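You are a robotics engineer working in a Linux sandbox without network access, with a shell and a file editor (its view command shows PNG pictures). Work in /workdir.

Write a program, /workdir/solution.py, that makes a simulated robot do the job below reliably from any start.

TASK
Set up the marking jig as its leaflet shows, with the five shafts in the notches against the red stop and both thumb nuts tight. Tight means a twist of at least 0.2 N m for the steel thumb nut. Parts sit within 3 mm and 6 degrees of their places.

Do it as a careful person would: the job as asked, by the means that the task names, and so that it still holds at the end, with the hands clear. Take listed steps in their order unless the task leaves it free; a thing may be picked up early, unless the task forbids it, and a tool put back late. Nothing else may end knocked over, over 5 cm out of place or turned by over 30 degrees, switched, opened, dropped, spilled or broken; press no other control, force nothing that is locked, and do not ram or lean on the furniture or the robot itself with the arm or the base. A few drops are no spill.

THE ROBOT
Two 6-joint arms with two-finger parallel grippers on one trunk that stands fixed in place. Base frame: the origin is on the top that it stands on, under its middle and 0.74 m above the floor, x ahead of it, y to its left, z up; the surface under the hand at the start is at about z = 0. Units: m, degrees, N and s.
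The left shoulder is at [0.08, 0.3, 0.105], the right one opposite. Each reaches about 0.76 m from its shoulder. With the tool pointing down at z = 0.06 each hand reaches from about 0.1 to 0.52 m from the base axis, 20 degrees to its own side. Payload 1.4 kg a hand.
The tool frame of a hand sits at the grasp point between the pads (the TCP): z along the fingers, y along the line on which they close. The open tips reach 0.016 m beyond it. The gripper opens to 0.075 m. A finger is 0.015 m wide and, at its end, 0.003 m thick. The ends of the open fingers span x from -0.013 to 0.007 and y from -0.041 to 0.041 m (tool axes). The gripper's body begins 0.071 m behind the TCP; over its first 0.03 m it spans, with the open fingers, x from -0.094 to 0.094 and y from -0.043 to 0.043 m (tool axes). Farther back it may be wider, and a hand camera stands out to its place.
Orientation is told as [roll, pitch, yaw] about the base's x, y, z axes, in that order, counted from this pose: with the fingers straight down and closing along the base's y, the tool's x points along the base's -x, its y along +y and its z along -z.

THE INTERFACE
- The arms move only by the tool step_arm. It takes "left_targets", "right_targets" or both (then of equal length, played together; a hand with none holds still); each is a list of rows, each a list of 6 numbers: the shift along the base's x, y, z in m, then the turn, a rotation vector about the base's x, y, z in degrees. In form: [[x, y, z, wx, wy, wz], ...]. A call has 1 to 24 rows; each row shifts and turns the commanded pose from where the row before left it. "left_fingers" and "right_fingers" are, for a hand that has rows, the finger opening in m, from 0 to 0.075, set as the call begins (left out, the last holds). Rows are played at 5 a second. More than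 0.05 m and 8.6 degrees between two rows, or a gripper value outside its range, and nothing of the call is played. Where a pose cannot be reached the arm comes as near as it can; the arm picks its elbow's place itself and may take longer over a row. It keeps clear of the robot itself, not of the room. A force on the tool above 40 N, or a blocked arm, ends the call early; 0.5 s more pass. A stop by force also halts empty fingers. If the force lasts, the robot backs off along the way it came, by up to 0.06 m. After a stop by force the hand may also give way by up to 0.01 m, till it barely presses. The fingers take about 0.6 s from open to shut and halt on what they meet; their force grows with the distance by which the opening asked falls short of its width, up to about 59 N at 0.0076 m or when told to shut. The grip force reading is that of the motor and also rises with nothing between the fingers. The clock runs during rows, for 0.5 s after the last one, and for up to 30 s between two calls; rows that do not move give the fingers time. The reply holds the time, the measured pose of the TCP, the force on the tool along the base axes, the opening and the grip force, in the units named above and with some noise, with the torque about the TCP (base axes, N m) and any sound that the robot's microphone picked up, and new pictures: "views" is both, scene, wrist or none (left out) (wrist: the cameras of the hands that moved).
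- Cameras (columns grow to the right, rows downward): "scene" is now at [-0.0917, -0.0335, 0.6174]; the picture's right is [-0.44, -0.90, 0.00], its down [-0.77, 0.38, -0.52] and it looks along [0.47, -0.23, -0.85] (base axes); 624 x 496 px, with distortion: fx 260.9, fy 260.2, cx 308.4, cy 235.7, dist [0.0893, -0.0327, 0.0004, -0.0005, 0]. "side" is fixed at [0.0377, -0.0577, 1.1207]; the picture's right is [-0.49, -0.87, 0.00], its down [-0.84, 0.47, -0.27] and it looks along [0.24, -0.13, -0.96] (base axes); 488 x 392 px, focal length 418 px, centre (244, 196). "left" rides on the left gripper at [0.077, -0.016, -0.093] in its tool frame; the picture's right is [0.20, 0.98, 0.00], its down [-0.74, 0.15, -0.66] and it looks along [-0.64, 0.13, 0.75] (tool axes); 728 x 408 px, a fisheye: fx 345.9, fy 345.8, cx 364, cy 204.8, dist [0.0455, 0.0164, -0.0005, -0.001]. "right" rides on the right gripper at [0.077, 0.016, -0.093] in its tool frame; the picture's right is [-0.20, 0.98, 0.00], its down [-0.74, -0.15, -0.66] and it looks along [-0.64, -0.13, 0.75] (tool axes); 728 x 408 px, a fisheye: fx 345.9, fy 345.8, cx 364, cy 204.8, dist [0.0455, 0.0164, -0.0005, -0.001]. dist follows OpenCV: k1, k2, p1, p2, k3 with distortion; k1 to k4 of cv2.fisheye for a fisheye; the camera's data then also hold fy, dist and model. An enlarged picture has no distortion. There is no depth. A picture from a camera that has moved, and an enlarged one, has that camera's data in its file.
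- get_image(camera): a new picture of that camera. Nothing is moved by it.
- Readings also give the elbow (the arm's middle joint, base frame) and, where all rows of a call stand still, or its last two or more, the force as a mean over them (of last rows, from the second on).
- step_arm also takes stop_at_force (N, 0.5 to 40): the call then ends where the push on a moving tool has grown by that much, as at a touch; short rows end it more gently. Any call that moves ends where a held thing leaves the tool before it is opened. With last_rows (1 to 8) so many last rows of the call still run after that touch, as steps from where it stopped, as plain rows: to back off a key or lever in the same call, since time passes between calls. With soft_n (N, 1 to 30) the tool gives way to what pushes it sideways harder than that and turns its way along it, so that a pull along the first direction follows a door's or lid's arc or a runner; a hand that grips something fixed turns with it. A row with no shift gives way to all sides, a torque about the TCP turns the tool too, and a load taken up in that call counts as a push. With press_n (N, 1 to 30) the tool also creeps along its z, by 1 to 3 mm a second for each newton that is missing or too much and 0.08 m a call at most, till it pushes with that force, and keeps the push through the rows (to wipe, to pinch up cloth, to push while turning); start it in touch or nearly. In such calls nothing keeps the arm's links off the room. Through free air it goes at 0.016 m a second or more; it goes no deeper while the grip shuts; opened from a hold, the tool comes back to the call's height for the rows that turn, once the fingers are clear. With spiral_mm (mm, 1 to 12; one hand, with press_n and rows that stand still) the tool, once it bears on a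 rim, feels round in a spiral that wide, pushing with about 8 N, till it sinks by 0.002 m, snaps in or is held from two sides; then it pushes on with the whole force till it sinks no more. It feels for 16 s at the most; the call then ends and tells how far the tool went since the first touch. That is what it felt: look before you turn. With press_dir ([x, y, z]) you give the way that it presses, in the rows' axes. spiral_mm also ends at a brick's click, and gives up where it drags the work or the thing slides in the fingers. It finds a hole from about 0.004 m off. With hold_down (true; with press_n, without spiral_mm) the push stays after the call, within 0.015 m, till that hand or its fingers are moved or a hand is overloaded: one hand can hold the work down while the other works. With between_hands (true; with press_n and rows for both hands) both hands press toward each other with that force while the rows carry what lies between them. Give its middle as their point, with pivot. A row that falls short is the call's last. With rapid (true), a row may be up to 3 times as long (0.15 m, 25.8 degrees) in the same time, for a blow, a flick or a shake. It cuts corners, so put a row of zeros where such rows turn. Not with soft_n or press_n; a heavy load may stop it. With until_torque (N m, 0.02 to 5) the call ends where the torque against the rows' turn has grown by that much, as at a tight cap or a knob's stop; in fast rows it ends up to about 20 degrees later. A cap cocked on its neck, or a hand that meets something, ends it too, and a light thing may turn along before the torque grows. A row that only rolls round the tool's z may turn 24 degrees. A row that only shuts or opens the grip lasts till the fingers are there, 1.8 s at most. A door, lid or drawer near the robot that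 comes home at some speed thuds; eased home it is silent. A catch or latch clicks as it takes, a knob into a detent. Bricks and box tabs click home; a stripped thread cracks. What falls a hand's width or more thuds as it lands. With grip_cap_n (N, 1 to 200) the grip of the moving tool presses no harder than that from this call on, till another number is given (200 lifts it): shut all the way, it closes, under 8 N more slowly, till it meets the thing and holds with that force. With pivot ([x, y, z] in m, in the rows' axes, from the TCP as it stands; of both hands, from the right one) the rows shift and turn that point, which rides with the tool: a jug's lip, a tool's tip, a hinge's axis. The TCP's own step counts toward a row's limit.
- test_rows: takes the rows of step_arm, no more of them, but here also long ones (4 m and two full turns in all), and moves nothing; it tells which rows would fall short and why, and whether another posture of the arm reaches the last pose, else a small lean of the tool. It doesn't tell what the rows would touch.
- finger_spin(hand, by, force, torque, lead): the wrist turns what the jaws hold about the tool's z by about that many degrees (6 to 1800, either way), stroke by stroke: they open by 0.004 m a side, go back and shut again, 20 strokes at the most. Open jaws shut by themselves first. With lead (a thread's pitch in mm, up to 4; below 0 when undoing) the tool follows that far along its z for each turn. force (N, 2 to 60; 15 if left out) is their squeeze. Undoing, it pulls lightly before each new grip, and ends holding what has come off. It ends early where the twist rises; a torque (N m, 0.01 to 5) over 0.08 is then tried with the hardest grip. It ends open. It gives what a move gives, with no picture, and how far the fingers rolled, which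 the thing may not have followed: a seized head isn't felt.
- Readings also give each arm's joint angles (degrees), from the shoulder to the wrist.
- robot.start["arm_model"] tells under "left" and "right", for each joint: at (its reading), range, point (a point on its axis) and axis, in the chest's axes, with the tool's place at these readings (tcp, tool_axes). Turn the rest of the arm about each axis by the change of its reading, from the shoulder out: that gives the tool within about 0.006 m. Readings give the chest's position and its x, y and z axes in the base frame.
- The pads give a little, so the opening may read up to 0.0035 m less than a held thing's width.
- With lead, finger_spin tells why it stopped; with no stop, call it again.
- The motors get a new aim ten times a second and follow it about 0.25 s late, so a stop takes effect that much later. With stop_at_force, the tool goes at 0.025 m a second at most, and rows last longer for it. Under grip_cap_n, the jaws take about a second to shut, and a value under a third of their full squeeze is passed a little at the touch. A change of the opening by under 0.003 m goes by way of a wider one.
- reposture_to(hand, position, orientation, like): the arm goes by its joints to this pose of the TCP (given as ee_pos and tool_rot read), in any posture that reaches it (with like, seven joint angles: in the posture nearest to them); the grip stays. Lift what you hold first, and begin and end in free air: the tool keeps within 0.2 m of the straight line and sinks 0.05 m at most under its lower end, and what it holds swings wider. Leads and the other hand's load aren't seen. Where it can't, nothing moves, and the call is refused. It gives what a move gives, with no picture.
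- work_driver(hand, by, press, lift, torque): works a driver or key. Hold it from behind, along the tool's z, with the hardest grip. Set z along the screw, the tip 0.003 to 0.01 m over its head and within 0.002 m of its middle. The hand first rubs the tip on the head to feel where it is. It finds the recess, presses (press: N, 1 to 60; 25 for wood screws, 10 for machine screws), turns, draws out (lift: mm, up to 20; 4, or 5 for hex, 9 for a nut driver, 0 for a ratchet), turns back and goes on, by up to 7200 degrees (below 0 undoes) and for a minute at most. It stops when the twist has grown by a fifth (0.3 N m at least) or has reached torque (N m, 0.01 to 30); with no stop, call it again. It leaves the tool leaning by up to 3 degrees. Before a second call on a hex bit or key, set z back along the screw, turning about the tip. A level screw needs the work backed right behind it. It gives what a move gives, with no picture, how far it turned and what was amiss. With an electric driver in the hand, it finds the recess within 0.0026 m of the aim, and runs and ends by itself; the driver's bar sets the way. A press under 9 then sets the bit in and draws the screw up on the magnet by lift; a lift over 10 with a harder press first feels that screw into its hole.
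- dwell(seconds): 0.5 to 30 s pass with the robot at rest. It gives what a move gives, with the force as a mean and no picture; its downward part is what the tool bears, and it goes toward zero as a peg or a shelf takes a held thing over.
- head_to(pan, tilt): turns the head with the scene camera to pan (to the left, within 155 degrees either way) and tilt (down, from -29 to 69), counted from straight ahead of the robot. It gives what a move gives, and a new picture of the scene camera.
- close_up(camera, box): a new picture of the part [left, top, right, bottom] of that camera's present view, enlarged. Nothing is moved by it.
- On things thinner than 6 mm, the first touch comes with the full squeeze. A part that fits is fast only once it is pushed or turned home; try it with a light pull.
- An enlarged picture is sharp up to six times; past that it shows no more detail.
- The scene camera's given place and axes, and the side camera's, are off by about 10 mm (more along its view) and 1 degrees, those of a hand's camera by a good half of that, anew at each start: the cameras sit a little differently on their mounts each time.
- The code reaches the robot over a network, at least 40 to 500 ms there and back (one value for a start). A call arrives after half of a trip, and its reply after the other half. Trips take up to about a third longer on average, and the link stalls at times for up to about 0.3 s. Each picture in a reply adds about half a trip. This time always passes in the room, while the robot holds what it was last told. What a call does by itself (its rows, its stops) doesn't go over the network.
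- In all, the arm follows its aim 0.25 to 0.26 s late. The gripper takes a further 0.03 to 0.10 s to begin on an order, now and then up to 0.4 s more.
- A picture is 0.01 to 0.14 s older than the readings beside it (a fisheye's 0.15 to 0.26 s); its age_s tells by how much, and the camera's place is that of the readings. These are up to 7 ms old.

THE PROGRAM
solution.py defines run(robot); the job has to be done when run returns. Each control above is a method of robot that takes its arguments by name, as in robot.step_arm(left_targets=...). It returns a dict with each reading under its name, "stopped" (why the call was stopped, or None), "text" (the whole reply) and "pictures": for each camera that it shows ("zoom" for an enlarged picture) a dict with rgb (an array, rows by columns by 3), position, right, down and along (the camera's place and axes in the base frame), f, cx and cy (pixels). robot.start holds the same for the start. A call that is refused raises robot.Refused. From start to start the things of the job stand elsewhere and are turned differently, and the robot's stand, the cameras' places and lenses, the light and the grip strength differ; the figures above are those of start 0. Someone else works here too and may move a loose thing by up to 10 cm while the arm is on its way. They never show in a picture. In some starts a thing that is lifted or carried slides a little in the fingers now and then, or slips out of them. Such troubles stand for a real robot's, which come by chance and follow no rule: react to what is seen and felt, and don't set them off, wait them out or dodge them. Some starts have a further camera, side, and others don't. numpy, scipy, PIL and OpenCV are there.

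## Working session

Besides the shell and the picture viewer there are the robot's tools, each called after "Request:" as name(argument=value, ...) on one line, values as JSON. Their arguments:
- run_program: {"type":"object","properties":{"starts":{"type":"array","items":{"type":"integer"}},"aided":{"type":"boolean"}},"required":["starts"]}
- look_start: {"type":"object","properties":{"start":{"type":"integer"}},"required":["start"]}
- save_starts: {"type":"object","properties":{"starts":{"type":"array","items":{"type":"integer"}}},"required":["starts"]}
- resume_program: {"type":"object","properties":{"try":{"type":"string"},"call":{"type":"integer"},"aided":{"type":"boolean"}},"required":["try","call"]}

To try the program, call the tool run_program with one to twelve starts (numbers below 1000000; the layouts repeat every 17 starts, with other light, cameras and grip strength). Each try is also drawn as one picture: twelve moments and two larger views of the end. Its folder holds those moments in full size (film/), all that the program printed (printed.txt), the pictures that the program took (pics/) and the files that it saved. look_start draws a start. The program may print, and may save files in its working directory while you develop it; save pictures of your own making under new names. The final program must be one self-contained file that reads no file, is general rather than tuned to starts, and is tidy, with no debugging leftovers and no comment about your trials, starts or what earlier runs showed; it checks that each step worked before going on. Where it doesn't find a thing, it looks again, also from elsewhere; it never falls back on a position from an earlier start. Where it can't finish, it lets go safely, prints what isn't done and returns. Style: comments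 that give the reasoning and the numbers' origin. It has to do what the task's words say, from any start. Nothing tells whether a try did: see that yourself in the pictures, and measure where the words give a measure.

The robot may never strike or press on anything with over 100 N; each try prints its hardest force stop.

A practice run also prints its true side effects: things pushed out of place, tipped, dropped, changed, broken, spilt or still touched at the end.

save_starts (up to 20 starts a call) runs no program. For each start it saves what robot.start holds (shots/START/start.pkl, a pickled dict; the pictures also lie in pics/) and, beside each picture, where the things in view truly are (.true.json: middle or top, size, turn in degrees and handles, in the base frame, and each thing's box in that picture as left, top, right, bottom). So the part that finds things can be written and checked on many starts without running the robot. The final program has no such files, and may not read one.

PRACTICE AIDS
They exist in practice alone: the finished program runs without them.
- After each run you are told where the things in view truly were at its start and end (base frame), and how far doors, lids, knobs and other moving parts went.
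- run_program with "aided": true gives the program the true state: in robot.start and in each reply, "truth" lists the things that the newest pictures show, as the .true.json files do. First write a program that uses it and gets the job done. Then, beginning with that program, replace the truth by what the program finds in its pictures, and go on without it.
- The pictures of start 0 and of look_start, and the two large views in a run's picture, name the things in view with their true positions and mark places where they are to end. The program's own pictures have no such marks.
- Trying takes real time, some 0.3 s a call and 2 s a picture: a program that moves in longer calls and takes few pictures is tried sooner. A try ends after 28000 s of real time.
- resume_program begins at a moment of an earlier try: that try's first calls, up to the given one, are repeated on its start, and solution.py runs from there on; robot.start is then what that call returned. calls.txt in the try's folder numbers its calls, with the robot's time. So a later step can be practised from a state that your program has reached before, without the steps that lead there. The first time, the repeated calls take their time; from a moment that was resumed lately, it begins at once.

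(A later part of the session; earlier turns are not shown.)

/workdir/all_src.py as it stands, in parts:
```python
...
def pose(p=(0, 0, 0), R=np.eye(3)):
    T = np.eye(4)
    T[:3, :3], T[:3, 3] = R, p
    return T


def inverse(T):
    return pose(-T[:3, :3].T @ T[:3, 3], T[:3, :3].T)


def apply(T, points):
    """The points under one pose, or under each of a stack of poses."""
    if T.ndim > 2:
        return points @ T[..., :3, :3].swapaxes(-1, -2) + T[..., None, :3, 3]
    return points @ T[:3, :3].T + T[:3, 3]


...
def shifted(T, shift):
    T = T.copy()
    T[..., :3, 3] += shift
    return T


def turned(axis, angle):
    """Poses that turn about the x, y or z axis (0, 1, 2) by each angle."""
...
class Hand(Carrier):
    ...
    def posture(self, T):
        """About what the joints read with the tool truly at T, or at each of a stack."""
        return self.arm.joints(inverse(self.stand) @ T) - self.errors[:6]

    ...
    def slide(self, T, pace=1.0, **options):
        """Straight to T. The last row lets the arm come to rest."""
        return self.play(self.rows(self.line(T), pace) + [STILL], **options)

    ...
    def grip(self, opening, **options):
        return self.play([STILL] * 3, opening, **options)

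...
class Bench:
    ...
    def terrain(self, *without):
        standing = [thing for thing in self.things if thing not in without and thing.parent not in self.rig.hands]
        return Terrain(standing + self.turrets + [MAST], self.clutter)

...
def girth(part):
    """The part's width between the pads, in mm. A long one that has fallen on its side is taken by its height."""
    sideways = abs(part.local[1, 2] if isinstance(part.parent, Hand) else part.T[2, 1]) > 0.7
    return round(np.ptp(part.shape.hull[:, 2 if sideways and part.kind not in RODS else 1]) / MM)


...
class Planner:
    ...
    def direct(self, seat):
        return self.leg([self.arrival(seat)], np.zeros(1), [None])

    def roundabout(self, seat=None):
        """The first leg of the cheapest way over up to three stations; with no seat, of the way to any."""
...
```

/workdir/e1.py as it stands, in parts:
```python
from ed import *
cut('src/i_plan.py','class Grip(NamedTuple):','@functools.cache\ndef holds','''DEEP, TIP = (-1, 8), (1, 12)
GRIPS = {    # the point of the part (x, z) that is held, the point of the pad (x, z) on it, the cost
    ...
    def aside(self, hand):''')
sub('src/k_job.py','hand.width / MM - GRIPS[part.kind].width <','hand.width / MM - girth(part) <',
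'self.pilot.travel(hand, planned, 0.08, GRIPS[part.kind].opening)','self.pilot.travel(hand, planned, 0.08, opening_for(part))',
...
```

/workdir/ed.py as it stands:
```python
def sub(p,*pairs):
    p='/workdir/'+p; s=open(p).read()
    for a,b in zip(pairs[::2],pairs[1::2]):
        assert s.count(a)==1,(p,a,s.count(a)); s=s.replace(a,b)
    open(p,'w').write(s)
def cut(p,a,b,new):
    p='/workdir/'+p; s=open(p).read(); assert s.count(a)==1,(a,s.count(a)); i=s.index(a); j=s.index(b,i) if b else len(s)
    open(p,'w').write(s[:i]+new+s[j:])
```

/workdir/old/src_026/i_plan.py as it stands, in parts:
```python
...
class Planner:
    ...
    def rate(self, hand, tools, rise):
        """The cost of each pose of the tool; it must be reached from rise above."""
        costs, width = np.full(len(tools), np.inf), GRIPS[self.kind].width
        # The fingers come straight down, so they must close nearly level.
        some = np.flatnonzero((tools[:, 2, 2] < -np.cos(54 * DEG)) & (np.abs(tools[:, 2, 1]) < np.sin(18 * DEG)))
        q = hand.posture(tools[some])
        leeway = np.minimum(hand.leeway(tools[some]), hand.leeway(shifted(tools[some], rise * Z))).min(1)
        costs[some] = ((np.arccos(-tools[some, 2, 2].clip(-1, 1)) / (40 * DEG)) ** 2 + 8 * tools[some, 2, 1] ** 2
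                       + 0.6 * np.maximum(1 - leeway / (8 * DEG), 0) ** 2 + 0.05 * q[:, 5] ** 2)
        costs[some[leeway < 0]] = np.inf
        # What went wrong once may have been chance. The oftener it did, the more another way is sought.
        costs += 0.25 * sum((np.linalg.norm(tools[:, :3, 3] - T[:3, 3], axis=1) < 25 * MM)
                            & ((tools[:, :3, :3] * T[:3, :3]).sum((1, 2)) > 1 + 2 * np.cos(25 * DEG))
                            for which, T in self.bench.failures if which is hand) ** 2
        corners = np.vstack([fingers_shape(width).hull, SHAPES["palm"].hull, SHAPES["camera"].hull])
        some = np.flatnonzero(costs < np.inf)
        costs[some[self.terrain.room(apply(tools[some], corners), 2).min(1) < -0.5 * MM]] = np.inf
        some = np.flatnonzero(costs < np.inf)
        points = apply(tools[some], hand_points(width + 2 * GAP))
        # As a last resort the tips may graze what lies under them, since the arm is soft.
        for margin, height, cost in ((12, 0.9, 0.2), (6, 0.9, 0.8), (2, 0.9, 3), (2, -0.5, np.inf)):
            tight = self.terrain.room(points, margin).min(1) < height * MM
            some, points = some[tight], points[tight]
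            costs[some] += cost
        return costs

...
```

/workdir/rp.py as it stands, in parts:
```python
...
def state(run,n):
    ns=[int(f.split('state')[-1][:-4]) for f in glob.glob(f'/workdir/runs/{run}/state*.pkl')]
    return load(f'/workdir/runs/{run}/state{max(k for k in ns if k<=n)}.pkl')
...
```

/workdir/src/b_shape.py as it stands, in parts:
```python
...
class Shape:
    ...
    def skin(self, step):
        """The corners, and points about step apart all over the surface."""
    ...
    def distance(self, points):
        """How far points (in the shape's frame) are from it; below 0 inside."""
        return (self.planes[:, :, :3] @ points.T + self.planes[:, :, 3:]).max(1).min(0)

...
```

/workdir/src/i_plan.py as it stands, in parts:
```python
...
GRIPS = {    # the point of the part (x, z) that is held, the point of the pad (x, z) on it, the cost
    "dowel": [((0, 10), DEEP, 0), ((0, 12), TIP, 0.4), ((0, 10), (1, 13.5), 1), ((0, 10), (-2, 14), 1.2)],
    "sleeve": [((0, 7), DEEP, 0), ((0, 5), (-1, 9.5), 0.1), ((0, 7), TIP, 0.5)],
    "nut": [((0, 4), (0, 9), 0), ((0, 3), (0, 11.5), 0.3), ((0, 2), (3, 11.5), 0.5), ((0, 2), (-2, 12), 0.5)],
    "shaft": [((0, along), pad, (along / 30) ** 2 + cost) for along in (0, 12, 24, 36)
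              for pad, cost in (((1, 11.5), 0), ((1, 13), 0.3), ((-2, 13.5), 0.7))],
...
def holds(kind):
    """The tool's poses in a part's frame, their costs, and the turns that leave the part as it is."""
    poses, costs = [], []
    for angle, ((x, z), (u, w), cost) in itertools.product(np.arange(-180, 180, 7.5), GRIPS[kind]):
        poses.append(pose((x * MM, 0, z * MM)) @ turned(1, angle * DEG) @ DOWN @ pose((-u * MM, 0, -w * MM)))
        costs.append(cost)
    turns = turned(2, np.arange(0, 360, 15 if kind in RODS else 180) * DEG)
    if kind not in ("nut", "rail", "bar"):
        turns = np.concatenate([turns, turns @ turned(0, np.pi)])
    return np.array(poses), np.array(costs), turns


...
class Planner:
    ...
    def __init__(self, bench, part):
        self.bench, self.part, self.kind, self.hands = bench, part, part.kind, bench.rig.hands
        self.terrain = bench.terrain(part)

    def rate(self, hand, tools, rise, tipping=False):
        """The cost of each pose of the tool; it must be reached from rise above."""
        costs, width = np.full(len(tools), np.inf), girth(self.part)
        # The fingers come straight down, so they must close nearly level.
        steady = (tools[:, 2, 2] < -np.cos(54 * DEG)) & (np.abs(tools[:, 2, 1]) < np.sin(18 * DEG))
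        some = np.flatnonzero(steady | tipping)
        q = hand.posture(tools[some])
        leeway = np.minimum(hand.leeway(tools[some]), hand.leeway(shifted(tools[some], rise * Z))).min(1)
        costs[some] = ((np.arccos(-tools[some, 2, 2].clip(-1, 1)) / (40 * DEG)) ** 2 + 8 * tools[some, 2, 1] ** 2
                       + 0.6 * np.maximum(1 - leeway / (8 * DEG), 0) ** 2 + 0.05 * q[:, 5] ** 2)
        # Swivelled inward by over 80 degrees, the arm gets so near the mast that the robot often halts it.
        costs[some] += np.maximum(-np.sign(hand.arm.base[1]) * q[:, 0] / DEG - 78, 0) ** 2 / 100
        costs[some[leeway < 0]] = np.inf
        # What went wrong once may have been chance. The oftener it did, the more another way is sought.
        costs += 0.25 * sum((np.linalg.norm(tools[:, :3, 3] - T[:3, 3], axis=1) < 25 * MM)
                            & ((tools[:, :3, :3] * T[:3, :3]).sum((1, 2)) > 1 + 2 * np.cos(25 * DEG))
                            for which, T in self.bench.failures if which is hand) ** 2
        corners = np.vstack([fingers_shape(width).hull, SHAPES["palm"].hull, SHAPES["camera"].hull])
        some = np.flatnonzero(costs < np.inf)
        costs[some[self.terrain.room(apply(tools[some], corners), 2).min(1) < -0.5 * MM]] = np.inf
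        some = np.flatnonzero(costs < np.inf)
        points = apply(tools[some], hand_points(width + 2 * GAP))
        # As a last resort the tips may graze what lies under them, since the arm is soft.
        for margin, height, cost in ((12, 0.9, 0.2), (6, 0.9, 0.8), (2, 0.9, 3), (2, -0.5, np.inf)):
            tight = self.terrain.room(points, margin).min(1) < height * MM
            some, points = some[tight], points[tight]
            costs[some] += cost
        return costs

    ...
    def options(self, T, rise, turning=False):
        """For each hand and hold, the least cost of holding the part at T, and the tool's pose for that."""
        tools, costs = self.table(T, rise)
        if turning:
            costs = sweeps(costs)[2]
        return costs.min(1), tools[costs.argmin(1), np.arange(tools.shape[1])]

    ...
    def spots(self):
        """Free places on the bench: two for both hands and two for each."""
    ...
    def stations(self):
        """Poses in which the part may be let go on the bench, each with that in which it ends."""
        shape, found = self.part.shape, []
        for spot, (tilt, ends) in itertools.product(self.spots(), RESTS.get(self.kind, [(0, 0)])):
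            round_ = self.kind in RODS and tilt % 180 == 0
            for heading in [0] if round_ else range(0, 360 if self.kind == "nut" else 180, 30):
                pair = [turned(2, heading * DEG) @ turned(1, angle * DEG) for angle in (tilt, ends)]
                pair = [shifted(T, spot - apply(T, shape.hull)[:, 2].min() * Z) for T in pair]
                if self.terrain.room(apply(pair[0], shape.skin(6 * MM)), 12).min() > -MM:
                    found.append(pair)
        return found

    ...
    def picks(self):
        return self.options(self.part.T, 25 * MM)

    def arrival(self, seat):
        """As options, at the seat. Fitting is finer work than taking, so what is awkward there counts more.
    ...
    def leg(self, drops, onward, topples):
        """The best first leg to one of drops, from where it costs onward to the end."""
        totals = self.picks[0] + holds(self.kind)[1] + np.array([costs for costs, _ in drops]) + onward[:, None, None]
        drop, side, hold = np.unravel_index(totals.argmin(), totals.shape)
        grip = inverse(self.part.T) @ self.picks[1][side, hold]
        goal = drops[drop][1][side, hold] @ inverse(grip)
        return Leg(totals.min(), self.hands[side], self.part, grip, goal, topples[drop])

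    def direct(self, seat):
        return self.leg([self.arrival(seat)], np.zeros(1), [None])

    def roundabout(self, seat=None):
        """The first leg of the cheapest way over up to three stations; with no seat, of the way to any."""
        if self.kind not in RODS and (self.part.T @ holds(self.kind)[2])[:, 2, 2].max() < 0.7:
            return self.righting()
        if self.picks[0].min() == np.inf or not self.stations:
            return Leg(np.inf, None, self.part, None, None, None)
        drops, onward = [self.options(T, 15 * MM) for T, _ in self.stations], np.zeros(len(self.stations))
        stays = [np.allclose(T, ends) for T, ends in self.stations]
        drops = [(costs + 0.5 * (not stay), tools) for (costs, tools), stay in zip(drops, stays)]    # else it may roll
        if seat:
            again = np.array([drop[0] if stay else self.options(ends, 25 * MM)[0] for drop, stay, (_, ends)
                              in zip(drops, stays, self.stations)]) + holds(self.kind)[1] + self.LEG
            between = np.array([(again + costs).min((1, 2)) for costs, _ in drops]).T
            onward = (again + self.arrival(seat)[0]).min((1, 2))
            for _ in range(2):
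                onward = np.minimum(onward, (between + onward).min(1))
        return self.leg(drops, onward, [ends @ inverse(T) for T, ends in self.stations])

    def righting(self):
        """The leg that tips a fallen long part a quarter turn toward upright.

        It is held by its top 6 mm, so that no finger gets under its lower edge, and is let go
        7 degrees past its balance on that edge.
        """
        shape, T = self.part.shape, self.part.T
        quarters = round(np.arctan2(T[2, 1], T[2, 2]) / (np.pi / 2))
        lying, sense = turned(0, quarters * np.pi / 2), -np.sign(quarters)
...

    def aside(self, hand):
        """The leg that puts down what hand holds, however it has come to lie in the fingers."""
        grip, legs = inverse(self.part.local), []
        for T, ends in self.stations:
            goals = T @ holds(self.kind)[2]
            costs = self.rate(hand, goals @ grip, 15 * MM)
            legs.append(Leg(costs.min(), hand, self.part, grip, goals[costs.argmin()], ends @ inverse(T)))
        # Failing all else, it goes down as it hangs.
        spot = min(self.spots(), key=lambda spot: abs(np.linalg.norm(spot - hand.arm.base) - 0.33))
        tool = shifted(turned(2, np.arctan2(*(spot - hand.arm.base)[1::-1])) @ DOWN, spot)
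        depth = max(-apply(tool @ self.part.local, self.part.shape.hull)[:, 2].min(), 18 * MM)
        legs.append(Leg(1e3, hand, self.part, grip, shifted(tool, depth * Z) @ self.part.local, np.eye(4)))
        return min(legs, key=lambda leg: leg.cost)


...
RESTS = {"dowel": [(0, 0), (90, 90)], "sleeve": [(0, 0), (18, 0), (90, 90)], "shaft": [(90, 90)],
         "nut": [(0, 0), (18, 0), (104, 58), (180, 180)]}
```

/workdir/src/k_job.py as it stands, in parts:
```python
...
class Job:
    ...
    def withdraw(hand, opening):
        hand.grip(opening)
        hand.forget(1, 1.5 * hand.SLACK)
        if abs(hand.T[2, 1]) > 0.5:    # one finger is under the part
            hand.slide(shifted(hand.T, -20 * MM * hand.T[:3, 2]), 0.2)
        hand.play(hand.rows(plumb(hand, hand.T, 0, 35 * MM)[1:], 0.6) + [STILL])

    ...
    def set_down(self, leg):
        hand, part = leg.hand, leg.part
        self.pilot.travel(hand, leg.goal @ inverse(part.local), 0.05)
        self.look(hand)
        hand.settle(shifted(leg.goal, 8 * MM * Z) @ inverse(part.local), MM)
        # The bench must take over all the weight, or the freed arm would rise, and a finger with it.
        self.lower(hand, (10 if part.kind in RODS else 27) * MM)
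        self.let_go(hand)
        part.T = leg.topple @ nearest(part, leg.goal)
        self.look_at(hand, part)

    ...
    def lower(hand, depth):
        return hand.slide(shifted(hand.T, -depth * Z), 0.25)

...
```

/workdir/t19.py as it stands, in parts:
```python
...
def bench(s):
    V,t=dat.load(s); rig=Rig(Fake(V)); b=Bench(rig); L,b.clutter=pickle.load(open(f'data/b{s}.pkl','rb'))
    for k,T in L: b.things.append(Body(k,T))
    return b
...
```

```bash
cd /workdir; cat src/h_bench.py
```

```text
# ---------------------------------------------------------------------------
# The bench: what lies on it, and where there is room.
# ---------------------------------------------------------------------------

class Terrain:
    """The heights over the bench in mm, one cell to the mm; 255 stands for a wall."""
    CORNER, SIZE = np.array([-0.25, -0.95]), np.array([1050, 1750])

    def __init__(self, solids, ground=None):
        self.maps = {0: np.zeros(self.SIZE, np.uint8) if ground is None else ground.copy()}
        for solid in solids:
            for planes, corners in zip(solid.shape.planes, solid.shape.corners):
                self.paint(planes @ inverse(solid.T), *self.cells(apply(solid.T, corners)))

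    def cells(self, points):
        return [((points[..., k] - self.CORNER[k]) / MM + 0.5).clip(0, self.SIZE[k] - 1).astype(np.int32)
                for k in (0, 1)]

    def paint(self, planes, i, j):
        window = np.s_[i.min():i.max() + 1, j.min():j.max() + 1]
        x, y = (index * MM + corner for index, corner in zip(np.ogrid[window], self.CORNER))
        top, bottom = np.inf, -np.inf
        for a, b, c, d in np.unique(planes, axis=0):
            z = -(a * x + b * y + d) / (c if abs(c) > 1e-9 else 1e-9)
            top, bottom = (np.minimum(top, z), bottom) if c > -1e-9 else (top, np.maximum(bottom, z))
        height = np.where(top > bottom, np.rint(top / MM), 0).clip(0, 255).astype(np.uint8)
        self.maps[0][window] = np.maximum(self.maps[0][window], height)

    def room(self, points, margin=0):
        """How high points are over all that lies within margin (mm) of them; a margin below 0 forgives."""
        if margin not in self.maps:
            self.maps[margin] = (cv2.dilate if margin > 0 else cv2.erode)(self.maps[0], disc(abs(margin)))
        heights = self.maps[margin][tuple(self.cells(points))]
        return np.where(heights == 255, -1, points[..., 2] - heights * MM)

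    def away(self, height=0):
        """For each cell, how many mm it is from anything over this height."""
        return cv2.distanceTransform((self.maps[0] <= height).astype(np.uint8), cv2.DIST_L2, 5)

    def bears(self, shape, T):
        """Whether a thing can rest at T: what it touches has to lie all around under its middle."""
        points = apply(T, shape.skin(4 * MM))
        touching = (points[self.room(points, 2) < 2.5 * MM, :2] - T[:2, 3]) / MM
        if not len(touching):
            return False
        return cv2.pointPolygonTest(cv2.convexHull(touching.astype(np.float32)), (0, 0), True) > -4


class Kind(NamedTuple):
    count: int
    colour: str
    turn: int             # degrees about the vertical after which its outline is the same again
    attitudes: tuple      # the ways it may lie: turns about its x and y in degrees, and what they cost


UPRIGHT = ((0, 0, 0),)
KINDS = {    # in the order of the search: large things first, since small ones may lie on them
    "plate": Kind(1, "dark", 180, UPRIGHT),
    "board": Kind(1, "pale", 180, UPRIGHT),
    "rack": Kind(1, "pale", 180, UPRIGHT),
    "leaflet": Kind(2, "pale", 360, UPRIGHT),
    "bar": Kind(1, "brass", 180, UPRIGHT),
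    "stop": Kind(1, "red", 180, ((0, 0, 0), (90, 0, 0.03))),
    "rail": Kind(2, "steel", 180, ((0, 0, 0), (90, 0, 0.03), (-90, 0, 0.03), (180, 0, 0.06))),
    "shaft": Kind(5, "steel", 180, ((0, 90, 0), (0, 78, 0.04), (0, 102, 0.04))),
    "sleeve": Kind(2, "brass", 180, ((0, 0, 0), (0, 90, 0.02), (0, 62, 0.05), (0, 118, 0.05))),
    "nut": Kind(2, "steel", 360, ((0, 0, 0), (0, 180, 0), (0, 28, 0.05), (0, 56, 0.02), (0, 90, 0.02),
                                 (0, 122, 0.05), (0, 150, 0.05))),
    "dowel": Kind(2, "steel", 180, ((0, 0, 0), (0, 90, 0.02))),
}
FIXTURES = ("plate", "board", "rack", "leaflet")
RODS = ("shaft", "sleeve", "nut", "dowel")
SOCKETS = {    # where things are kept: 10 mm deep in holes, over pegs, in the rack's notches
    **{("plate", kind): [seat.T for seat in SEATS if seat.kind == kind] for kind in KINDS},
    ("board", "dowel"): [pose(np.array([x, y, 21]) * MM) for x, y in BOARD_HOLES],
    ("board", "nut"): [pose(np.array([x, y, 23.5]) * MM) for x, y in BOARD_HOLES + [(0, -28), (0, 28)]],
    ("board", "sleeve"): [pose(np.array([x, y, 29.5]) * MM) for x, y in BOARD_HOLES + [(0, -28), (0, 28)]],
    ("rack", "shaft"): [pose(np.array([x, 0, 20]) * MM) @ turned(0, np.pi / 2) for x in NOTCHES],
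}
MAST = Solid(SHAPES["mast"], pose())


@functools.cache
def attitudes(kind):
    """The costs and poses in which kind may lie on the bench. From one to the next, its ends move by 4 mm."""
    found, turn_range = [], KINDS[kind].turn * DEG
    for roll, pitch, cost in KINDS[kind].attitudes:
        attitude = turned(1, pitch * DEG) @ turned(0, roll * DEG)
        corners = apply(attitude, SHAPES[kind].hull)
        attitude[2, 3] = 0 if kind in FIXTURES else -corners[:, 2].min()
        count = int(turn_range * np.linalg.norm(corners[:, :2], axis=1).max() / (4 * MM))
        headings = np.linspace(0, turn_range, count, endpoint=False)
        if kind in RODS and pitch % 180 == 0:
            headings = [0]
        elif kind == "leaflet":    # it faces its reader
            headings = headings[np.cos(headings) > 0.97]
        found += [(cost, turned(2, heading) @ attitude) for heading in headings]
    return found


class Bench:
    def __init__(self, rig):
        self.rig, self.belief = rig, rig.belief
        self.things = []
        self.mistakes = []    # what a near look did not bear out
        self.failures = []    # each hand and pose of the tool at which something went wrong
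        self.clutter = np.zeros(Terrain.SIZE, np.uint8)    # the heights of all that has no model
        self.stale = True     # whether things may no longer be as they are believed to be

    def all(self, *kinds):
        return [thing for thing in self.things if thing.kind in kinds]

    @property
    def plate(self):
        if not self.all("plate"):
            raise Trouble("the plate is not in sight")
        return self.all("plate")[0]

    @property
    def robot(self):
        return [MAST] + [solid for hand in self.rig.hands for solid in hand.trunk + hand.solids]

    @property
    def turrets(self):
        return [Solid(SHAPES["sweep"], hand.stand @ pose(hand.arm.base)) for hand in self.rig.hands]

    def but(self, *bodies):
        """All that can hide something, but for these."""
        robot = [solid for hand in self.rig.hands for solid in hand.solids + hand.trunk[1:]]
        return [thing for thing in self.things if thing not in bodies] + robot

    def terrain(self, *without):
        standing = [thing for thing in self.things if thing not in without and thing.parent not in self.rig.hands]
        return Terrain(standing + self.turrets + [MAST], self.clutter)

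    @property
    def loose(self):
        return [thing for thing in self.things if thing.kind not in FIXTURES and not thing.seat]

    def on_plate(self, part):
        points = apply(inverse(self.plate.T) @ part.T, part.shape.skin(4 * MM))
        return (np.abs(points[:, :2]) < np.array([118, 63]) * MM).all(1).any()

    def burdens(self, part):
        """The loose things that part would take along if it were lifted."""
        points = apply(part.T, part.shape.skin(3 * MM))
        points = np.vstack([points + rise * MM * Z for rise in (5, 10, 16, 24)])
        return [other for other in self.loose if other is not part and other.at[2] > part.at[2] + MM
                and np.linalg.norm(other.at - part.at) < other.shape.reach + part.shape.reach
                and other.shape.distance(apply(inverse(other.T), points)).min() < -1.5 * MM]

    def add(self, body, doubt):
        self.things.append(body)
        self.belief.enrol(body, doubt)

    def remove(self, body):
        self.things.remove(body)
        self.belief.drop(body)

    def disbelieve(self, body):
        self.mistakes.append(Body(body.kind, body.T))
        self.remove(body)

    def sight(self, view, body, need=0.6, jump=None):
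        """Looks for body near its place. If the picture bears it out, the belief learns from that.

        With jump, a covariance, it may also have slipped or been moved. In a wide search some
        pose always fits by chance, the more so for a small thing, so it has to fit much better.
        """
        doubt, others = self.belief.between(body, view.carrier), self.but(body)
        seen = view.locate(body.shape, body.T, doubt, others)
        if jump is not None and seen.support < 0.85:
            far = view.locate(body.shape, body.T, doubt + jump, others)
            if far.support > max(seen.support + 0.1 + 2 / (far.count + 1), 0.55):
                self.belief.rehang(body, body.parent, jump)
                seen, doubt = far, doubt + jump
        if seen.support >= need:
            self.belief.learn(body, view.carrier, twist_to(body.T, seen.T), doubt, seen.doubt)
        return seen

    def identify(self, view, nut):
        """From afar a nut looks much the same whichever way up it is. So from near, every way is tried.

        Its faces are circles, which two tilts show alike. But the wrong tilt changes with the
        view, so the last three looks have their say too. A flat nut gets a lead, since its sides
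        mirror the bench and hardly show; one that is truly tilted wins by twice as much.
        """
        def same(A, B):
            return A[:3, 2] @ B[:3, 2] > np.cos(12 * DEG)

        def standing(way):
            merit, T = way
            past = [max([-0.15] + [lead for lead, other in look if same(T, other)]) for look in nut.verdicts[-3:]]
            prior = 0.09 * same(T, nut.T) if held else 0.03 * same(T, nut.T) + 0.08 * (abs(T[2, 2]) > 0.97)
            return merit + sum(past) + prior

        held = nut.parent is view.carrier
        doubt = self.belief.between(nut, view.carrier) + spread(2 if held else (7, 7, 2), 9)
        ways = [pose(nut.at) @ turned(2, heading * DEG) @ turned(1, tilt * DEG)
                for _, tilt, _ in KINDS["nut"].attitudes for heading in range(0, 360, 30 if tilt % 180 else 360)]
        others, found = self.but(nut), []
        for T in [nut.T] + [T for T in ways if not held or abs(T[:3, 2] @ view.carrier.T[:3, 1]) < 0.3]:
            seen = view.locate(nut.shape, T, doubt, others, tries=2000, keep=2)
            found.append((seen.merit - 3 / (seen.count + 1), seen.T))
        if DEBUG: DEBUG('identify', [(standing(way), way[1], way[0]) for way in found])
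        best, top = max(found, key=standing)[1], max(merit for merit, _ in found)
        nut.verdicts.append([(merit - top, T) for merit, T in found])
        if not same(best, nut.T):
            sight = best[:3, 3] - view.T[:3, 3]
            ground, lowest = (apply(T, nut.shape.hull)[:, 2].min() for T in (nut.T, best))
            nut.T = best if held else shifted(best, sight * (ground - lowest) / sight[2])
            self.belief.rehang(nut, nut.parent, spread(2 if held else (2, 2, 0.5), 6))

    def orient(self, view, target):
        """Fixes a hand's camera by what it sees of the bench. False if that is not as it should be.

        One thing alone may fit in a wrong pose, so all are first sought as one rigid scene.
        """
        hand = view.carrier
        near = [thing for thing in self.things if thing is not hand.held and thing.kind != "leaflet"
                and np.linalg.norm(thing.at - hand.T[:3, 3]) < 0.2 + thing.shape.reach]
        votes = {thing: view.samples(thing.shape, thing.T, self.but(thing))[3].sum() for thing in near}
        near = sorted((thing for thing in near if votes[thing] > 6), key=votes.get, reverse=True)
        if sum(votes[thing] for thing in near if thing is not target or thing.kind == "plate") < 25:
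            return True
        scenery, largest = view.scenery(near, self.but()), near[0]
        # If the scene is not found, the arm gets a share of its first doubt back; but loose things may have moved.
        for share in (0, 0.1, 1) if largest.kind in FIXTURES else (0, 0.1):
            self.belief.loosen(hand, share * np.diag(hand.SIGMAS ** 2))
            doubt = self.belief.between(largest, hand) + spread(1.2, 0.3)
            seen = view.locate(scenery, largest.T, doubt, [], keep=6)
            fit = view.score(*view.samples(scenery, seen.T, [])[1:3], 3) if seen.count else 0
            if DEBUG: DEBUG('orient', share, fit, seen, twist_to(largest.T, seen.T), near)
            if fit > 0.5 and seen.surprise < 3.8 + share:
                self.belief.learn(largest, hand, twist_to(largest.T, seen.T), doubt, seen.doubt)
                for thing in near[:3]:
                    if thing is not target and votes[thing] > 12:
                        self.stale |= self.sight(view, thing, 0.62).support < 0.25
                return True
        return False

    def sketches(self, view, kind, strange):
        """Slides drawings of kind over the pixels of its colour. Returns scores, costs and poses."""
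        shape, spec = SHAPES[kind], KINDS[kind]
        coloured = cv2.dilate(view.colours[spec.colour].astype(np.uint8), disc(4))
        coloured &= 1 - cv2.erode(view.shadow(self.all(kind) + self.robot), disc(8))
        if kind != "leaflet":    # a small thing can lean against the foot of a wall or a leaflet
            coloured &= 1 - cv2.erode(view.colours["vast"] | view.shadow(self.all("leaflet")), np.ones((81, 81)))
        # Other things lie on a fixture, and the sides of steel mirror the bench.
        filled = coloured | view.colours["other"] & (kind in FIXTURES) | ~view.covered & (kind == "leaflet")
        pixels = np.argwhere(coloured[::4, ::4])[:, ::-1] * 4
        patches = pixels // int(0.26 * view.f) @ [1, 1000]    # within 15 degrees a drawing hardly changes
        found = []
        for patch, (cost, attitude) in itertools.product(np.unique(patches), attitudes(kind)):
            spots = pixels[patches == patch]
            middle = spots.mean(0, keepdims=True)
            T = pose(view.ground(middle, attitude[2, 3])[0], attitude[:3, :3])
            core = view.project(apply(T, shape.core))[0] - middle
            spots = spots[view.read(filled, spots + core[:, None]).mean(0) > (0.8 if kind in FIXTURES else 0.5)]
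            if len(spots):
                _, drawing, normals = view.ballot(shape, T, [], 60)
                if not len(drawing):
                    continue
                scores = view.novelty(drawing + (spots - middle)[:, None], normals) - cost
                # Print is full of edges too, but has no bare bench around it.
                corners = cv2.convexHull((drawing - middle).astype(np.float32))[:, 0]
                scores -= 0.4 * view.read(strange, spots + (corners + 14 * unit(corners))[:, None]).mean(0)
                best = np.argsort(-scores)[:12]
                found += zip(scores[best], itertools.repeat(cost), view.ground(spots[best], T[2, 3]),
                             itertools.repeat(T[:3, :3]))
        return [(cost, pose(*where)) for _, cost, *where in sorted(found, key=lambda sketch: -sketch[0])[:3000]]

    def guesses(self, view, kind, terrain, strange):
        """Distinct poses in which a thing of this kind may lie, each with its cost and its covariance."""
        taken, guesses, apart = [], [], (25 if kind in FIXTURES else 9) * MM
        for cost, T in self.sketches(view, kind, strange):
            near = [other for other in taken if np.linalg.norm(other[:3, 3] - T[:3, 3]) < apart]
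            if len(near) > 2 or any(np.trace(other[:3, :3].T @ T[:3, :3]) > 2.97 for other in near):
                continue
            taken.append(T)
            rests = [T] if kind in FIXTURES else self.rests(view, kind, T, terrain)
            if kind not in FIXTURES + RODS and len(rests) and rests[0][2, 3] > T[2, 3] + 3 * MM:
                # A long part may have just one end on something.
                guesses.append((cost + 0.04, shifted(T, (rests[0] - T)[:3, 3] / 2), spread((50, 50, 6), 7)))
            for rested in rests:
                if cost > 0.03:    # it leans on something
                    doubt = spread((50, 50, 4), 8)
                else:
                    doubt = spread((50, 50, 1 if rested[2, 3] > T[2, 3] else 0.5),
                                   (3, 3, 5) if kind in RODS else (0.4, 0.4, 3))
                guesses.append((cost, rested, doubt))
                if kind == "plate":
                    guesses.append((cost, rested @ turned(2, np.pi), doubt))
            if len(taken) >= (6 if kind in FIXTURES else 12) * KINDS[kind].count:
                break
        for holder in self.things:
            for T in SOCKETS.get((holder.kind, kind), []):
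                guesses.append((-0.12 if kind == "dowel" else -0.03, holder.T @ T, spread((1.5, 1, 0.5), 1)))
        return guesses

    def rests(self, view, kind, T, terrain):
        """The poses on the line of sight to T at which a thing comes to lie on what is there already."""
        rise = (view.T[:3, 3] - T[:3, 3]) / (view.T[2, 3] - T[2, 3])
        poses = shifted(np.tile(T, (45, 1, 1)), np.arange(45)[:, None] * MM * rise)
        free = terrain.room(apply(poses, SHAPES[kind].skin(4 * MM)), -2).min(1) > -0.5 * MM
        return poses[free & np.r_[True, ~free[:-1]]]

    def fit(self, view, kind, T, doubt):
        """The Sighting of a thing that an overview's drawing has put at T."""
        body = Body(kind, T)
        self.add(body, doubt)
        doubt, others = self.belief.between(body, view.carrier), self.but(body)
        self.remove(body)
        starts = [T]
        if kind in FIXTURES:    # it lies within 4 mm of that line of sight, but the camera's height is unsure
            sight = np.r_[unit(T[:3, 3] - view.T[:3, 3]), 0, 0, 0]
            across = (np.diag([1, 1, 1, 0, 0, 0]) - np.outer(sight, sight)) / (4 * MM) ** 2
            starts = view.search(body.shape, T, np.linalg.inv(np.linalg.inv(doubt) + across), others)[0]
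        return max((view.refine(body.shape, start, T, doubt, others, 5) for start in starts),
                   key=lambda seen: seen.merit)

    def discover(self, view, kind):
        """Adds the things of this kind that are still unknown, as far as the overview shows them."""
        shape, terrain, known, fits = SHAPES[kind], Terrain(self.things), len(self.all(kind)), []
        strange = view.colours["other"] & ~self.explained(view, 3)
        for cost, T, doubt in self.guesses(view, kind, terrain, strange):
            seen = self.fit(view, kind, T, doubt)
            covers = view.shadow([Solid(shape, seen.T)])
            if seen.support < 0.3 or kind != "leaflet" and view.covered[covers > 0].mean() < 0.9:
                continue
            # A look-alike within some other thing borrows known edges, or has more of that thing around it.
            fresh = view.novelty(*view.ballot(shape, seen.T, self.but(), 60)[1:])
            x, y, w, h = cv2.boundingRect(covers)
            window = np.s_[max(y - 9, 0):y + h + 9, max(x - 9, 0):x + w + 9]
            around = cv2.dilate(covers[window], disc(8)) > cv2.dilate(covers[window], disc(4))
            cost += 0.5 * strange[window][around].mean()
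            cost += 0.15 * (1 - seen.count / len(view.samples(shape, seen.T, [])[0]))    # for what is hidden
            cost += 0.12 * sum(wrong.kind == kind and misfit(wrong, seen.T) < 7 * MM for wrong in self.mistakes)
            if kind not in FIXTURES and not terrain.bears(shape, seen.T):
                cost += 0.15
            fits.append(((seen.merit + fresh) / 2 - cost, seen, T, doubt, covers > 0))
        for score, seen, T, doubt, covers in sorted(fits, key=lambda fit: -fit[0]):
            twin = view.shadow(self.all(kind))[covers].mean() > 0.35
            if DEBUG and not twin: DEBUG('found', kind, score, seen)
            if score > 0.45 and not twin and len(self.all(kind)) < KINDS[kind].count:
                body = Body(kind, T)
                self.add(body, doubt)
                before = self.belief.between(body, view.carrier)
                seen = view.refine(shape, seen.T, T, before, self.but(body), 2)
                self.belief.learn(body, view.carrier, twist_to(T, seen.T), before, seen.doubt)
                view.erase(body, self.but(body))
        if known < len(self.all(kind)) < KINDS[kind].count:    # those just found may have crowded out the rest
            self.discover(view, kind)

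    def explained(self, view, rim):
        """The pixels within rim of a known thing, or within 20 mm of the robot, which is known less well."""
        robot = cv2.dilate(view.shadow(self.robot), np.ones((57, 57)))
        return (cv2.dilate(view.shadow(self.things), disc(rim)) | robot) > 0

    def survey(self, view, kinds=KINDS):
        """Checks what is known against an overview, and seeks in it what is missing."""
        for thing in [thing for kind in kinds for thing in self.all(kind)]:
            if not thing.parent:    # what sits in the jig is half hidden; that is checked from near
                seen = self.sight(view, thing, 0.5, spread((6, 6, 0.3), (0.2, 0.2, 3)))
                if seen.support < 0.45 and seen.count > 12:
                    self.remove(thing)
        if not self.all("plate"):    # if it has been moved, what sits on it has gone along
            riders = [thing for thing in self.things if thing.seat]
            self.things = [thing for thing in self.things if not thing.seat]
            self.discover(view, "plate")
            for rider in riders:
                if self.all("plate"):
                    rider.parent = self.plate
                    self.things.append(rider)
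                else:
                    self.belief.drop(rider)
        missing = [kind for kind in kinds if len(self.all(kind)) < KINDS[kind].count]
        for thing in self.things if missing else []:
            view.erase(thing, self.but(thing))
        for kind in missing:
            self.discover(view, kind)

    def chart(self, view):
        """Maps all that is not bench and has no model, as high as it could be and still look like this."""
        other = cv2.dilate(view.colours["other"].astype(np.uint8), disc(3)) | ~view.covered
        strange = (view.colours["other"] & ~self.explained(view, 6)).astype(np.uint8)
        strange = cv2.morphologyEx(strange, cv2.MORPH_OPEN, disc(3))
        cells = np.moveaxis(np.indices((*Terrain.SIZE // 5, 1)), 0, -1)[:, :, 0]
        points = (5 * cells + [2, 2, 0]) * MM + [*Terrain.CORNER, 0]
        heights, standing = np.zeros(cells.shape[:2], np.uint8), None
        for z in range(0, 260, 10):
            pixels = view.project(points + z * MM * Z)[0]
            if z <= 20:    # the sides of a low steel thing do not show, only its top
                heights[view.read(strange, pixels) > 0] = 35
            standing = view.read(strange, pixels) if z == 0 else standing & view.read(other, pixels)
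            heights[standing > 0] = min(max(z + 10, 35), 255)
        self.clutter = cv2.dilate(np.kron(heights, np.ones((5, 5), np.uint8)), disc(4))

    def embolden(self, parts):
        """The chart errs on the safe side. Where that leaves no way to these parts, it is cut down a step.

        Low clutter right at a part is most likely that part. False if nothing is left to cut.
        """
        away = Terrain(parts).away()
        own = (away < 25) & (self.clutter > 0) & (self.clutter <= 35)
        tall = (away < 130) & (self.clutter > 45) & (self.clutter < 255)
        self.clutter[own] = 0
        self.clutter[tall] = np.maximum(0.7 * self.clutter[tall], 45)
        return own.any() or tall.any()
DEBUG = None
```

```bash
cd /workdir; cp -r src old/src_032; grep -n "def distance" -A8 src/b_shape.py; cat t67.py; python3 - <<'E'
from ed import *
cut('src/i_plan.py','    def righting(self):','    def aside(self, hand):','')
sub('src/i_plan.py',
'''    for angle, ((x, z), (u, w), cost) in itertools.product(np.arange(-180, 180, 7.5), GRIPS[kind]):
        poses.append(pose((x * MM, 0, z * MM)) @ turned(1, angle * DEG) @ DOWN @ pose((-u * MM, 0, -w * MM)))
        costs.append(cost)
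''','''    for angle, ((x, z), (u, w), cost) in itertools.product(np.arange(-180, 180, 7.5), GRIPS[kind]):
        T = pose((x * MM, 0, z * MM)) @ turned(1, angle * DEG) @ DOWN @ pose((-u * MM, 0, -w * MM))
        points = apply(inverse(T), SHAPES[kind].skin(6 * MM))
        if min(SHAPES[name].distance(points).min() for name in ("palm", "camera")) > 3 * MM:
            poses.append(T)
            costs.append(cost)
''',
'''        self.terrain = bench.terrain(part)

    def rate(self, hand, tools, rise, tipping=False):''','''        self.terrain = bench.terrain(part)
        # A long part that has fallen over is first stood on its end. If it lies on its side, it is
        # held for that as though it were rolled upright.
        down = self.kind not in RODS and not part.parent and abs(part.T[2, 0]) < 0.7
        self.fallen = down and (part.T @ holds(self.kind)[2])[:, 2, 2].max() < 0.7
        self.roll = turned(0, np.pi / 2 * (down and abs(part.T[2, 1]) > 0.7))

    def rate(self, hand, tools, rise):''',
'''        steady = (tools[:, 2, 2] < -np.cos(54 * DEG)) & (np.abs(tools[:, 2, 1]) < np.sin(18 * DEG))
        some = np.flatnonzero(steady | tipping)
''','''        some = np.flatnonzero((tools[:, 2, 2] < -np.cos(54 * DEG)) & (np.abs(tools[:, 2, 1]) < np.sin(18 * DEG)))
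''',
'''        shape, found = self.part.shape, []
        for spot, (tilt, ends) in itertools.product(self.spots(), RESTS.get(self.kind, [(0, 0)])):
            round_ = self.kind in RODS and tilt % 180 == 0
            for heading in [0] if round_ else range(0, 360 if self.kind == "nut" else 180, 30):
''','''        shape, found = self.part.shape, []
        rests = RESTS.get(self.kind, [(0, 0), (90, 90), (-90, -90)] if self.fallen else [(0, 0)])
        for spot, (tilt, ends) in itertools.product(self.spots(), rests):
            round_ = self.kind in RODS and tilt % 180 == 0
            for heading in [0] if round_ else range(0, 360 if self.kind == "nut" else 180, 30):
''',
'''        return self.options(self.part.T, 25 * MM)''','''        return self.options(self.part.T @ self.roll, 25 * MM)''',
'''        return self.leg([self.arrival(seat)], np.zeros(1), [None])''',
'''        return self.leg([self.arrival(seat)], np.array([np.inf if self.fallen else 0]), [None])''',
'''        if self.kind not in RODS and (self.part.T @ holds(self.kind)[2])[:, 2, 2].max() < 0.7:
            return self.righting()
''','',
'''                onward = np.minimum(onward, (between + onward).min(1))
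''','''                onward = np.minimum(onward, (between + onward).min(1))
        if self.fallen:
            drops = [self.options(T @ self.roll, 40 * MM) for T, _ in self.stations]
''')
sub('src/k_job.py','''        if abs(hand.T[2, 1]) > 0.5:    # one finger is under the part
            hand.slide(shifted(hand.T, -20 * MM * hand.T[:3, 2]), 0.2)
''','',
'''        # The bench must take over all the weight, or the freed arm would rise, and a finger with it.
        self.lower(hand, (10 if part.kind in RODS else 27) * MM)
''','''        self.lower(hand, (10 if part.kind in RODS else 14) * MM)    # the arm gives way to the weight
''')
E
```

```text
134:    def distance(self, points):
135-        """How far points (in the shape's frame) are from it; below 0 inside."""
136-        return (self.planes[:, :, :3] @ points.T + self.planes[:, :, 3:]).max(1).min(0)
137-
138-    def hides(self, eye, points, skin=0.25 * MM):
139-        """Whether the sight lines from eye to points pass through it, deeper than skin."""
140-        normals = self.planes[:, :, :3]
141-        start = (normals @ eye + self.planes[:, :, 3] + skin)[:, :, None]
142-        slope = normals @ (points - eye).T + 1e-12
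from t30 import *
job=state('024_start70',91); b=job.bench
for t in b.things: print(t.kind,np.round(t.at*1e3),np.round(t.T[2,:3],2),t.seat and 'seated')
for p in b.all('stop')+b.all('rail'):
  T0=p.T
  for roll in ((0,) if p.kind=='stop' else (90,-90,180)):
    p.T=T0@turned(0,roll*DEG); p.T=shifted(p.T,-apply(p.T,p.shape.hull)[:,2].min()*Z)
    t0=time.time(); leg=Planner(b,p).roundabout(SEATS[2])
    if leg.hand is None: print('none'); continue
    E=leg.topple@leg.goal
    print(p.kind,roll,girth(p),round(leg.cost,1),leg.hand.name,np.round(leg.goal[:3,3]*1e3),'pick q',np.round(leg.hand.posture(p.T@leg.grip)/DEG),'drop q',np.round(leg.hand.posture(leg.goal@leg.grip)/DEG),'ends',np.round(E[2],3),round(time.time()-t0,1),'low',np.round(apply(leg.goal@leg.grip,fingers_shape(girth(p)).hull)[:,2].min()*1e3,1))
  p.T=T0
```

```bash
cd /workdir; cat > t67.py <<'E'
from t30 import *
job=state('024_start70',91); b=job.bench
for k in GRIPS: print(k,len(holds(k)[0]),48*len(GRIPS[k]))
for p in b.all('stop')+b.all('rail'):
  T0=p.T; seat=SEATS[2] if p.kind=='stop' else SEATS[3]
  for roll in ((0,) if p.kind=='stop' else (90,-90,180)):
    p.T=T0@turned(0,roll*DEG); p.T=shifted(p.T,-apply(p.T,p.shape.hull)[:,2].min()*Z)
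    print('==',p.kind,roll)
    for n in range(4):
        t0=time.time(); P=Planner(b,p); legs=[P.direct(seat)]
        if legs[0].cost>2.8: legs.append(P.roundabout(seat))
        leg=min(legs,key=lambda l:l.cost)
        if leg.cost==np.inf: print('none'); break
        lean=lambda T:round(np.degrees(np.arccos(-T[2,2])))
        print(girth(p),round(leg.cost,1),leg.hand.name,np.round(leg.goal[:3,3]*1e3),'grip',np.round(leg.grip[:3,3]*1e3),'lean',lean(p.T@leg.grip),lean(leg.goal@leg.grip),'q',np.round(leg.hand.posture(p.T@leg.grip)/DEG),np.round(leg.hand.posture(leg.goal@leg.grip)/DEG),'ends',np.round(leg.goal[2,:3],2),round(time.time()-t0,1))
        if leg.topple is None: break
        p.T=leg.topple@leg.goal
  p.T=T0
E
OMP_NUM_THREADS=1 python3 t67.py
```

```text
dowel 192 192
sleeve 144 144
nut 192 192
shaft 538 576
stop 159 240
rail 284 480
bar 222 480
== stop 0
none
== rail 90
none
== rail -90
22 9.9 right [180. -80.  90.] grip [-4. -9.  0.] lean 38 53 q [-12.   3. 147.  55.  29. -50.] [ 37. -10. 128.  54.  53.  77.] ends [-1. -0. -0.] 1.6
16 5.8 left [170. 100.  11.] grip [-22.   0.   8.] lean 53 38 q [-45.  34.  88.  76. -51.  71.] [-34. -14. 144.  47. -38. -81.] ends [ 0. -0.  1.] 0.4
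16 0.1 right [ 336. -160.   27.] grip [1. 0. 8.] lean 0 0 q [ 74.  49.  59.  71.   1. -17.] [ 35.  20. 103.  57.   1.  50.] ends [ 0. -0.  1.] 0.1
== rail 180
16 9.7 right [170.  90.  90.] grip [-4. -0. -7.] lean 38 53 q [-12.   3. 147.  55.  29. -50.] [ 79.  -0. 125.   3. -14. -16.] ends [-1.  0. -0.] 1.8
16 5.0 left [140. -50.  11.] grip [-6. -0.  8.] lean 53 37 q [-13.  -1. 138.  63. -50.  67.] [-72.  -2. 136.   8. -11. -10.] ends [0. 0. 1.] 0.6/workdir/t67.py:14: RuntimeWarning: invalid value encountered in arccos
  lean=lambda T:round(np.degrees(np.arccos(-T[2,2])))
Traceback (most recent call last):
  File "/workdir/t67.py", line 15, in <module>
    print(girth(p),round(leg.cost,1),leg.hand.name,np.round(leg.goal[:3,3]*1e3),'grip',np.round(leg.grip[:3,3]*1e3),'lean',lean(p.T@leg.grip),lean(leg.goal@leg.grip),'q',np.round(leg.hand.posture(p.T@leg.grip)/DEG),np.round(leg.hand.posture(leg.goal@leg.grip)/DEG),'ends',np.round(leg.goal[2,:3],2),round(time.time()-t0,1))
                                                                                                                           ~~~~^^^^^^^^^^^^^^
  File "/workdir/t67.py", line 14, in <lambda>
    lean=lambda T:round(np.degrees(np.arccos(-T[2,2])))
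                  ~~~~~^^^^^^^^^^^^^^^^^^^^^^^^^^^^^^^^
ValueError: cannot convert float NaN to integer
```

```bash
cd /workdir; python3 - <<'E'
from ed import *
sub('src/i_plan.py',
'''        # The fingers come straight down, so they must close nearly level.
        some = np.flatnonzero((tools[:, 2, 2] < -np.cos(54 * DEG)) & (np.abs(tools[:, 2, 1]) < np.sin(18 * DEG)))
''','''        # The fingers come straight down, so they must close nearly level. A long part may stand on its end.
        lean = (54 if self.kind in RODS else 84) * DEG
        some = np.flatnonzero((tools[:, 2, 2] < -np.cos(lean)) & (np.abs(tools[:, 2, 1]) < np.sin(18 * DEG)))
''')
sub('t67.py','np.arccos(-T[2,2])','np.arccos(min(-T[2,2],1))')
E
OMP_NUM_THREADS=1 python3 t67.py
```

```text
dowel 192 192
sleeve 144 144
nut 192 192
shaft 538 576
stop 159 240
rail 284 480
bar 222 480
== stop 0
28 9.6 right [170. -20.  80.] grip [-18.  10.   0.] lean 15 75 q [  2.  16. 111.  38.   2.   1.] [  34.   12.  142.   15.   75. -105.] ends [-1. -0. -0.] 2.3
15 3.1 left [ 370. -161.   30.] grip [-6.  0. -9.] lean 52 38 q [-40.  28. 104.  72. -49.  63.] [-49.  42.  70.  37. -25. -31.] ends [ 0.  0. -1.] 0.4
== rail 90
22 12.9 right [ 260. -470.   90.] grip [3. 8. 0.] lean 30 60 q [ 73.   6. 138.  59. -19.  34.] [-62. -30. 148.  24.  50.  42.] ends [ 1. -0. -0.] 2.2
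none
== rail -90
22 9.7 right [170.  90.  90.] grip [-4. -9.  0.] lean 38 53 q [-12.   3. 147.  55.  29. -50.] [59. 32. 77. 73. 53. 90.] ends [-1. -0. -0.] 1.9
16 4.4 left [ 336. -160.   27.] grip [-20.  -0.  10.] lean 68 23 q [ -9.  11. 137.  72. -61.  50.] [-54.  46.  60.  55. -14. -31.] ends [ 0. -0.  1.] 0.6
== rail 180
16 9.0 right [170.  90.  90.] grip [-4. -0. -7.] lean 38 53 q [-12.   3. 147.  55.  29. -50.] [ 79.  -0. 125.   3. -14. -16.] ends [-1.  0. -0.] 2.0
16 4.4 left [ 336. -160.   27.] grip [-20.   0.  10.] lean 68 23 q [ -9.  11. 137.  72. -61.  50.] [-54.  46.  60.  55. -14. -31.] ends [ 0. -0.  1.] 0.5
== rail 90
22 13.3 right [ 280. -390.   90.] grip [-2.  8.  0.] lean 23 67 q [-60.  25. 108.  68.   6. -20.] [ 18. -30. 151.  31. -64. -63.] ends [-1.  0. -0.] 2.0
none
== rail -90
22 10.4 right [180. -80.  90.] grip [ -2. -10.   0.] lean 23 67 q [-60.  25. 108.  68.   6. -20.] [ 28.  -3. 131.  59.  68.  93.] ends [-1. -0.  0.] 2.0
16 5.8 left [170. 100.  11.] grip [-22.   0.   8.] lean 52 37 q [-45.  34.  88.  76. -51.  71.] [-34. -14. 144.  47. -38. -81.] ends [-0.  0.  1.] 0.4
16 0.1 right [ 336. -160.   27.] grip [1. 0. 8.] lean 0 0 q [ 74.  49.  59.  71.   1. -17.] [ 35.  20. 103.  57.   1.  50.] ends [ 0. -0.  1.] 0.1
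== rail 180
16 9.6 right [170.  90.  90.] grip [-2.  0. -8.] lean 23 67 q [-60.  25. 108.  69.   6. -20.] [ 82.  -4. 141. -25. -19. -13.] ends [-1. -0.  0.] 2.1
16 4.4 left [ 336. -160.   27.] grip [-20.   0.  10.] lean 67 23 q [ -9.  11. 137.  72. -61.  50.] [-54.  46.  60.  55. -14. -31.] ends [ 0. -0.  1.] 0.5
```

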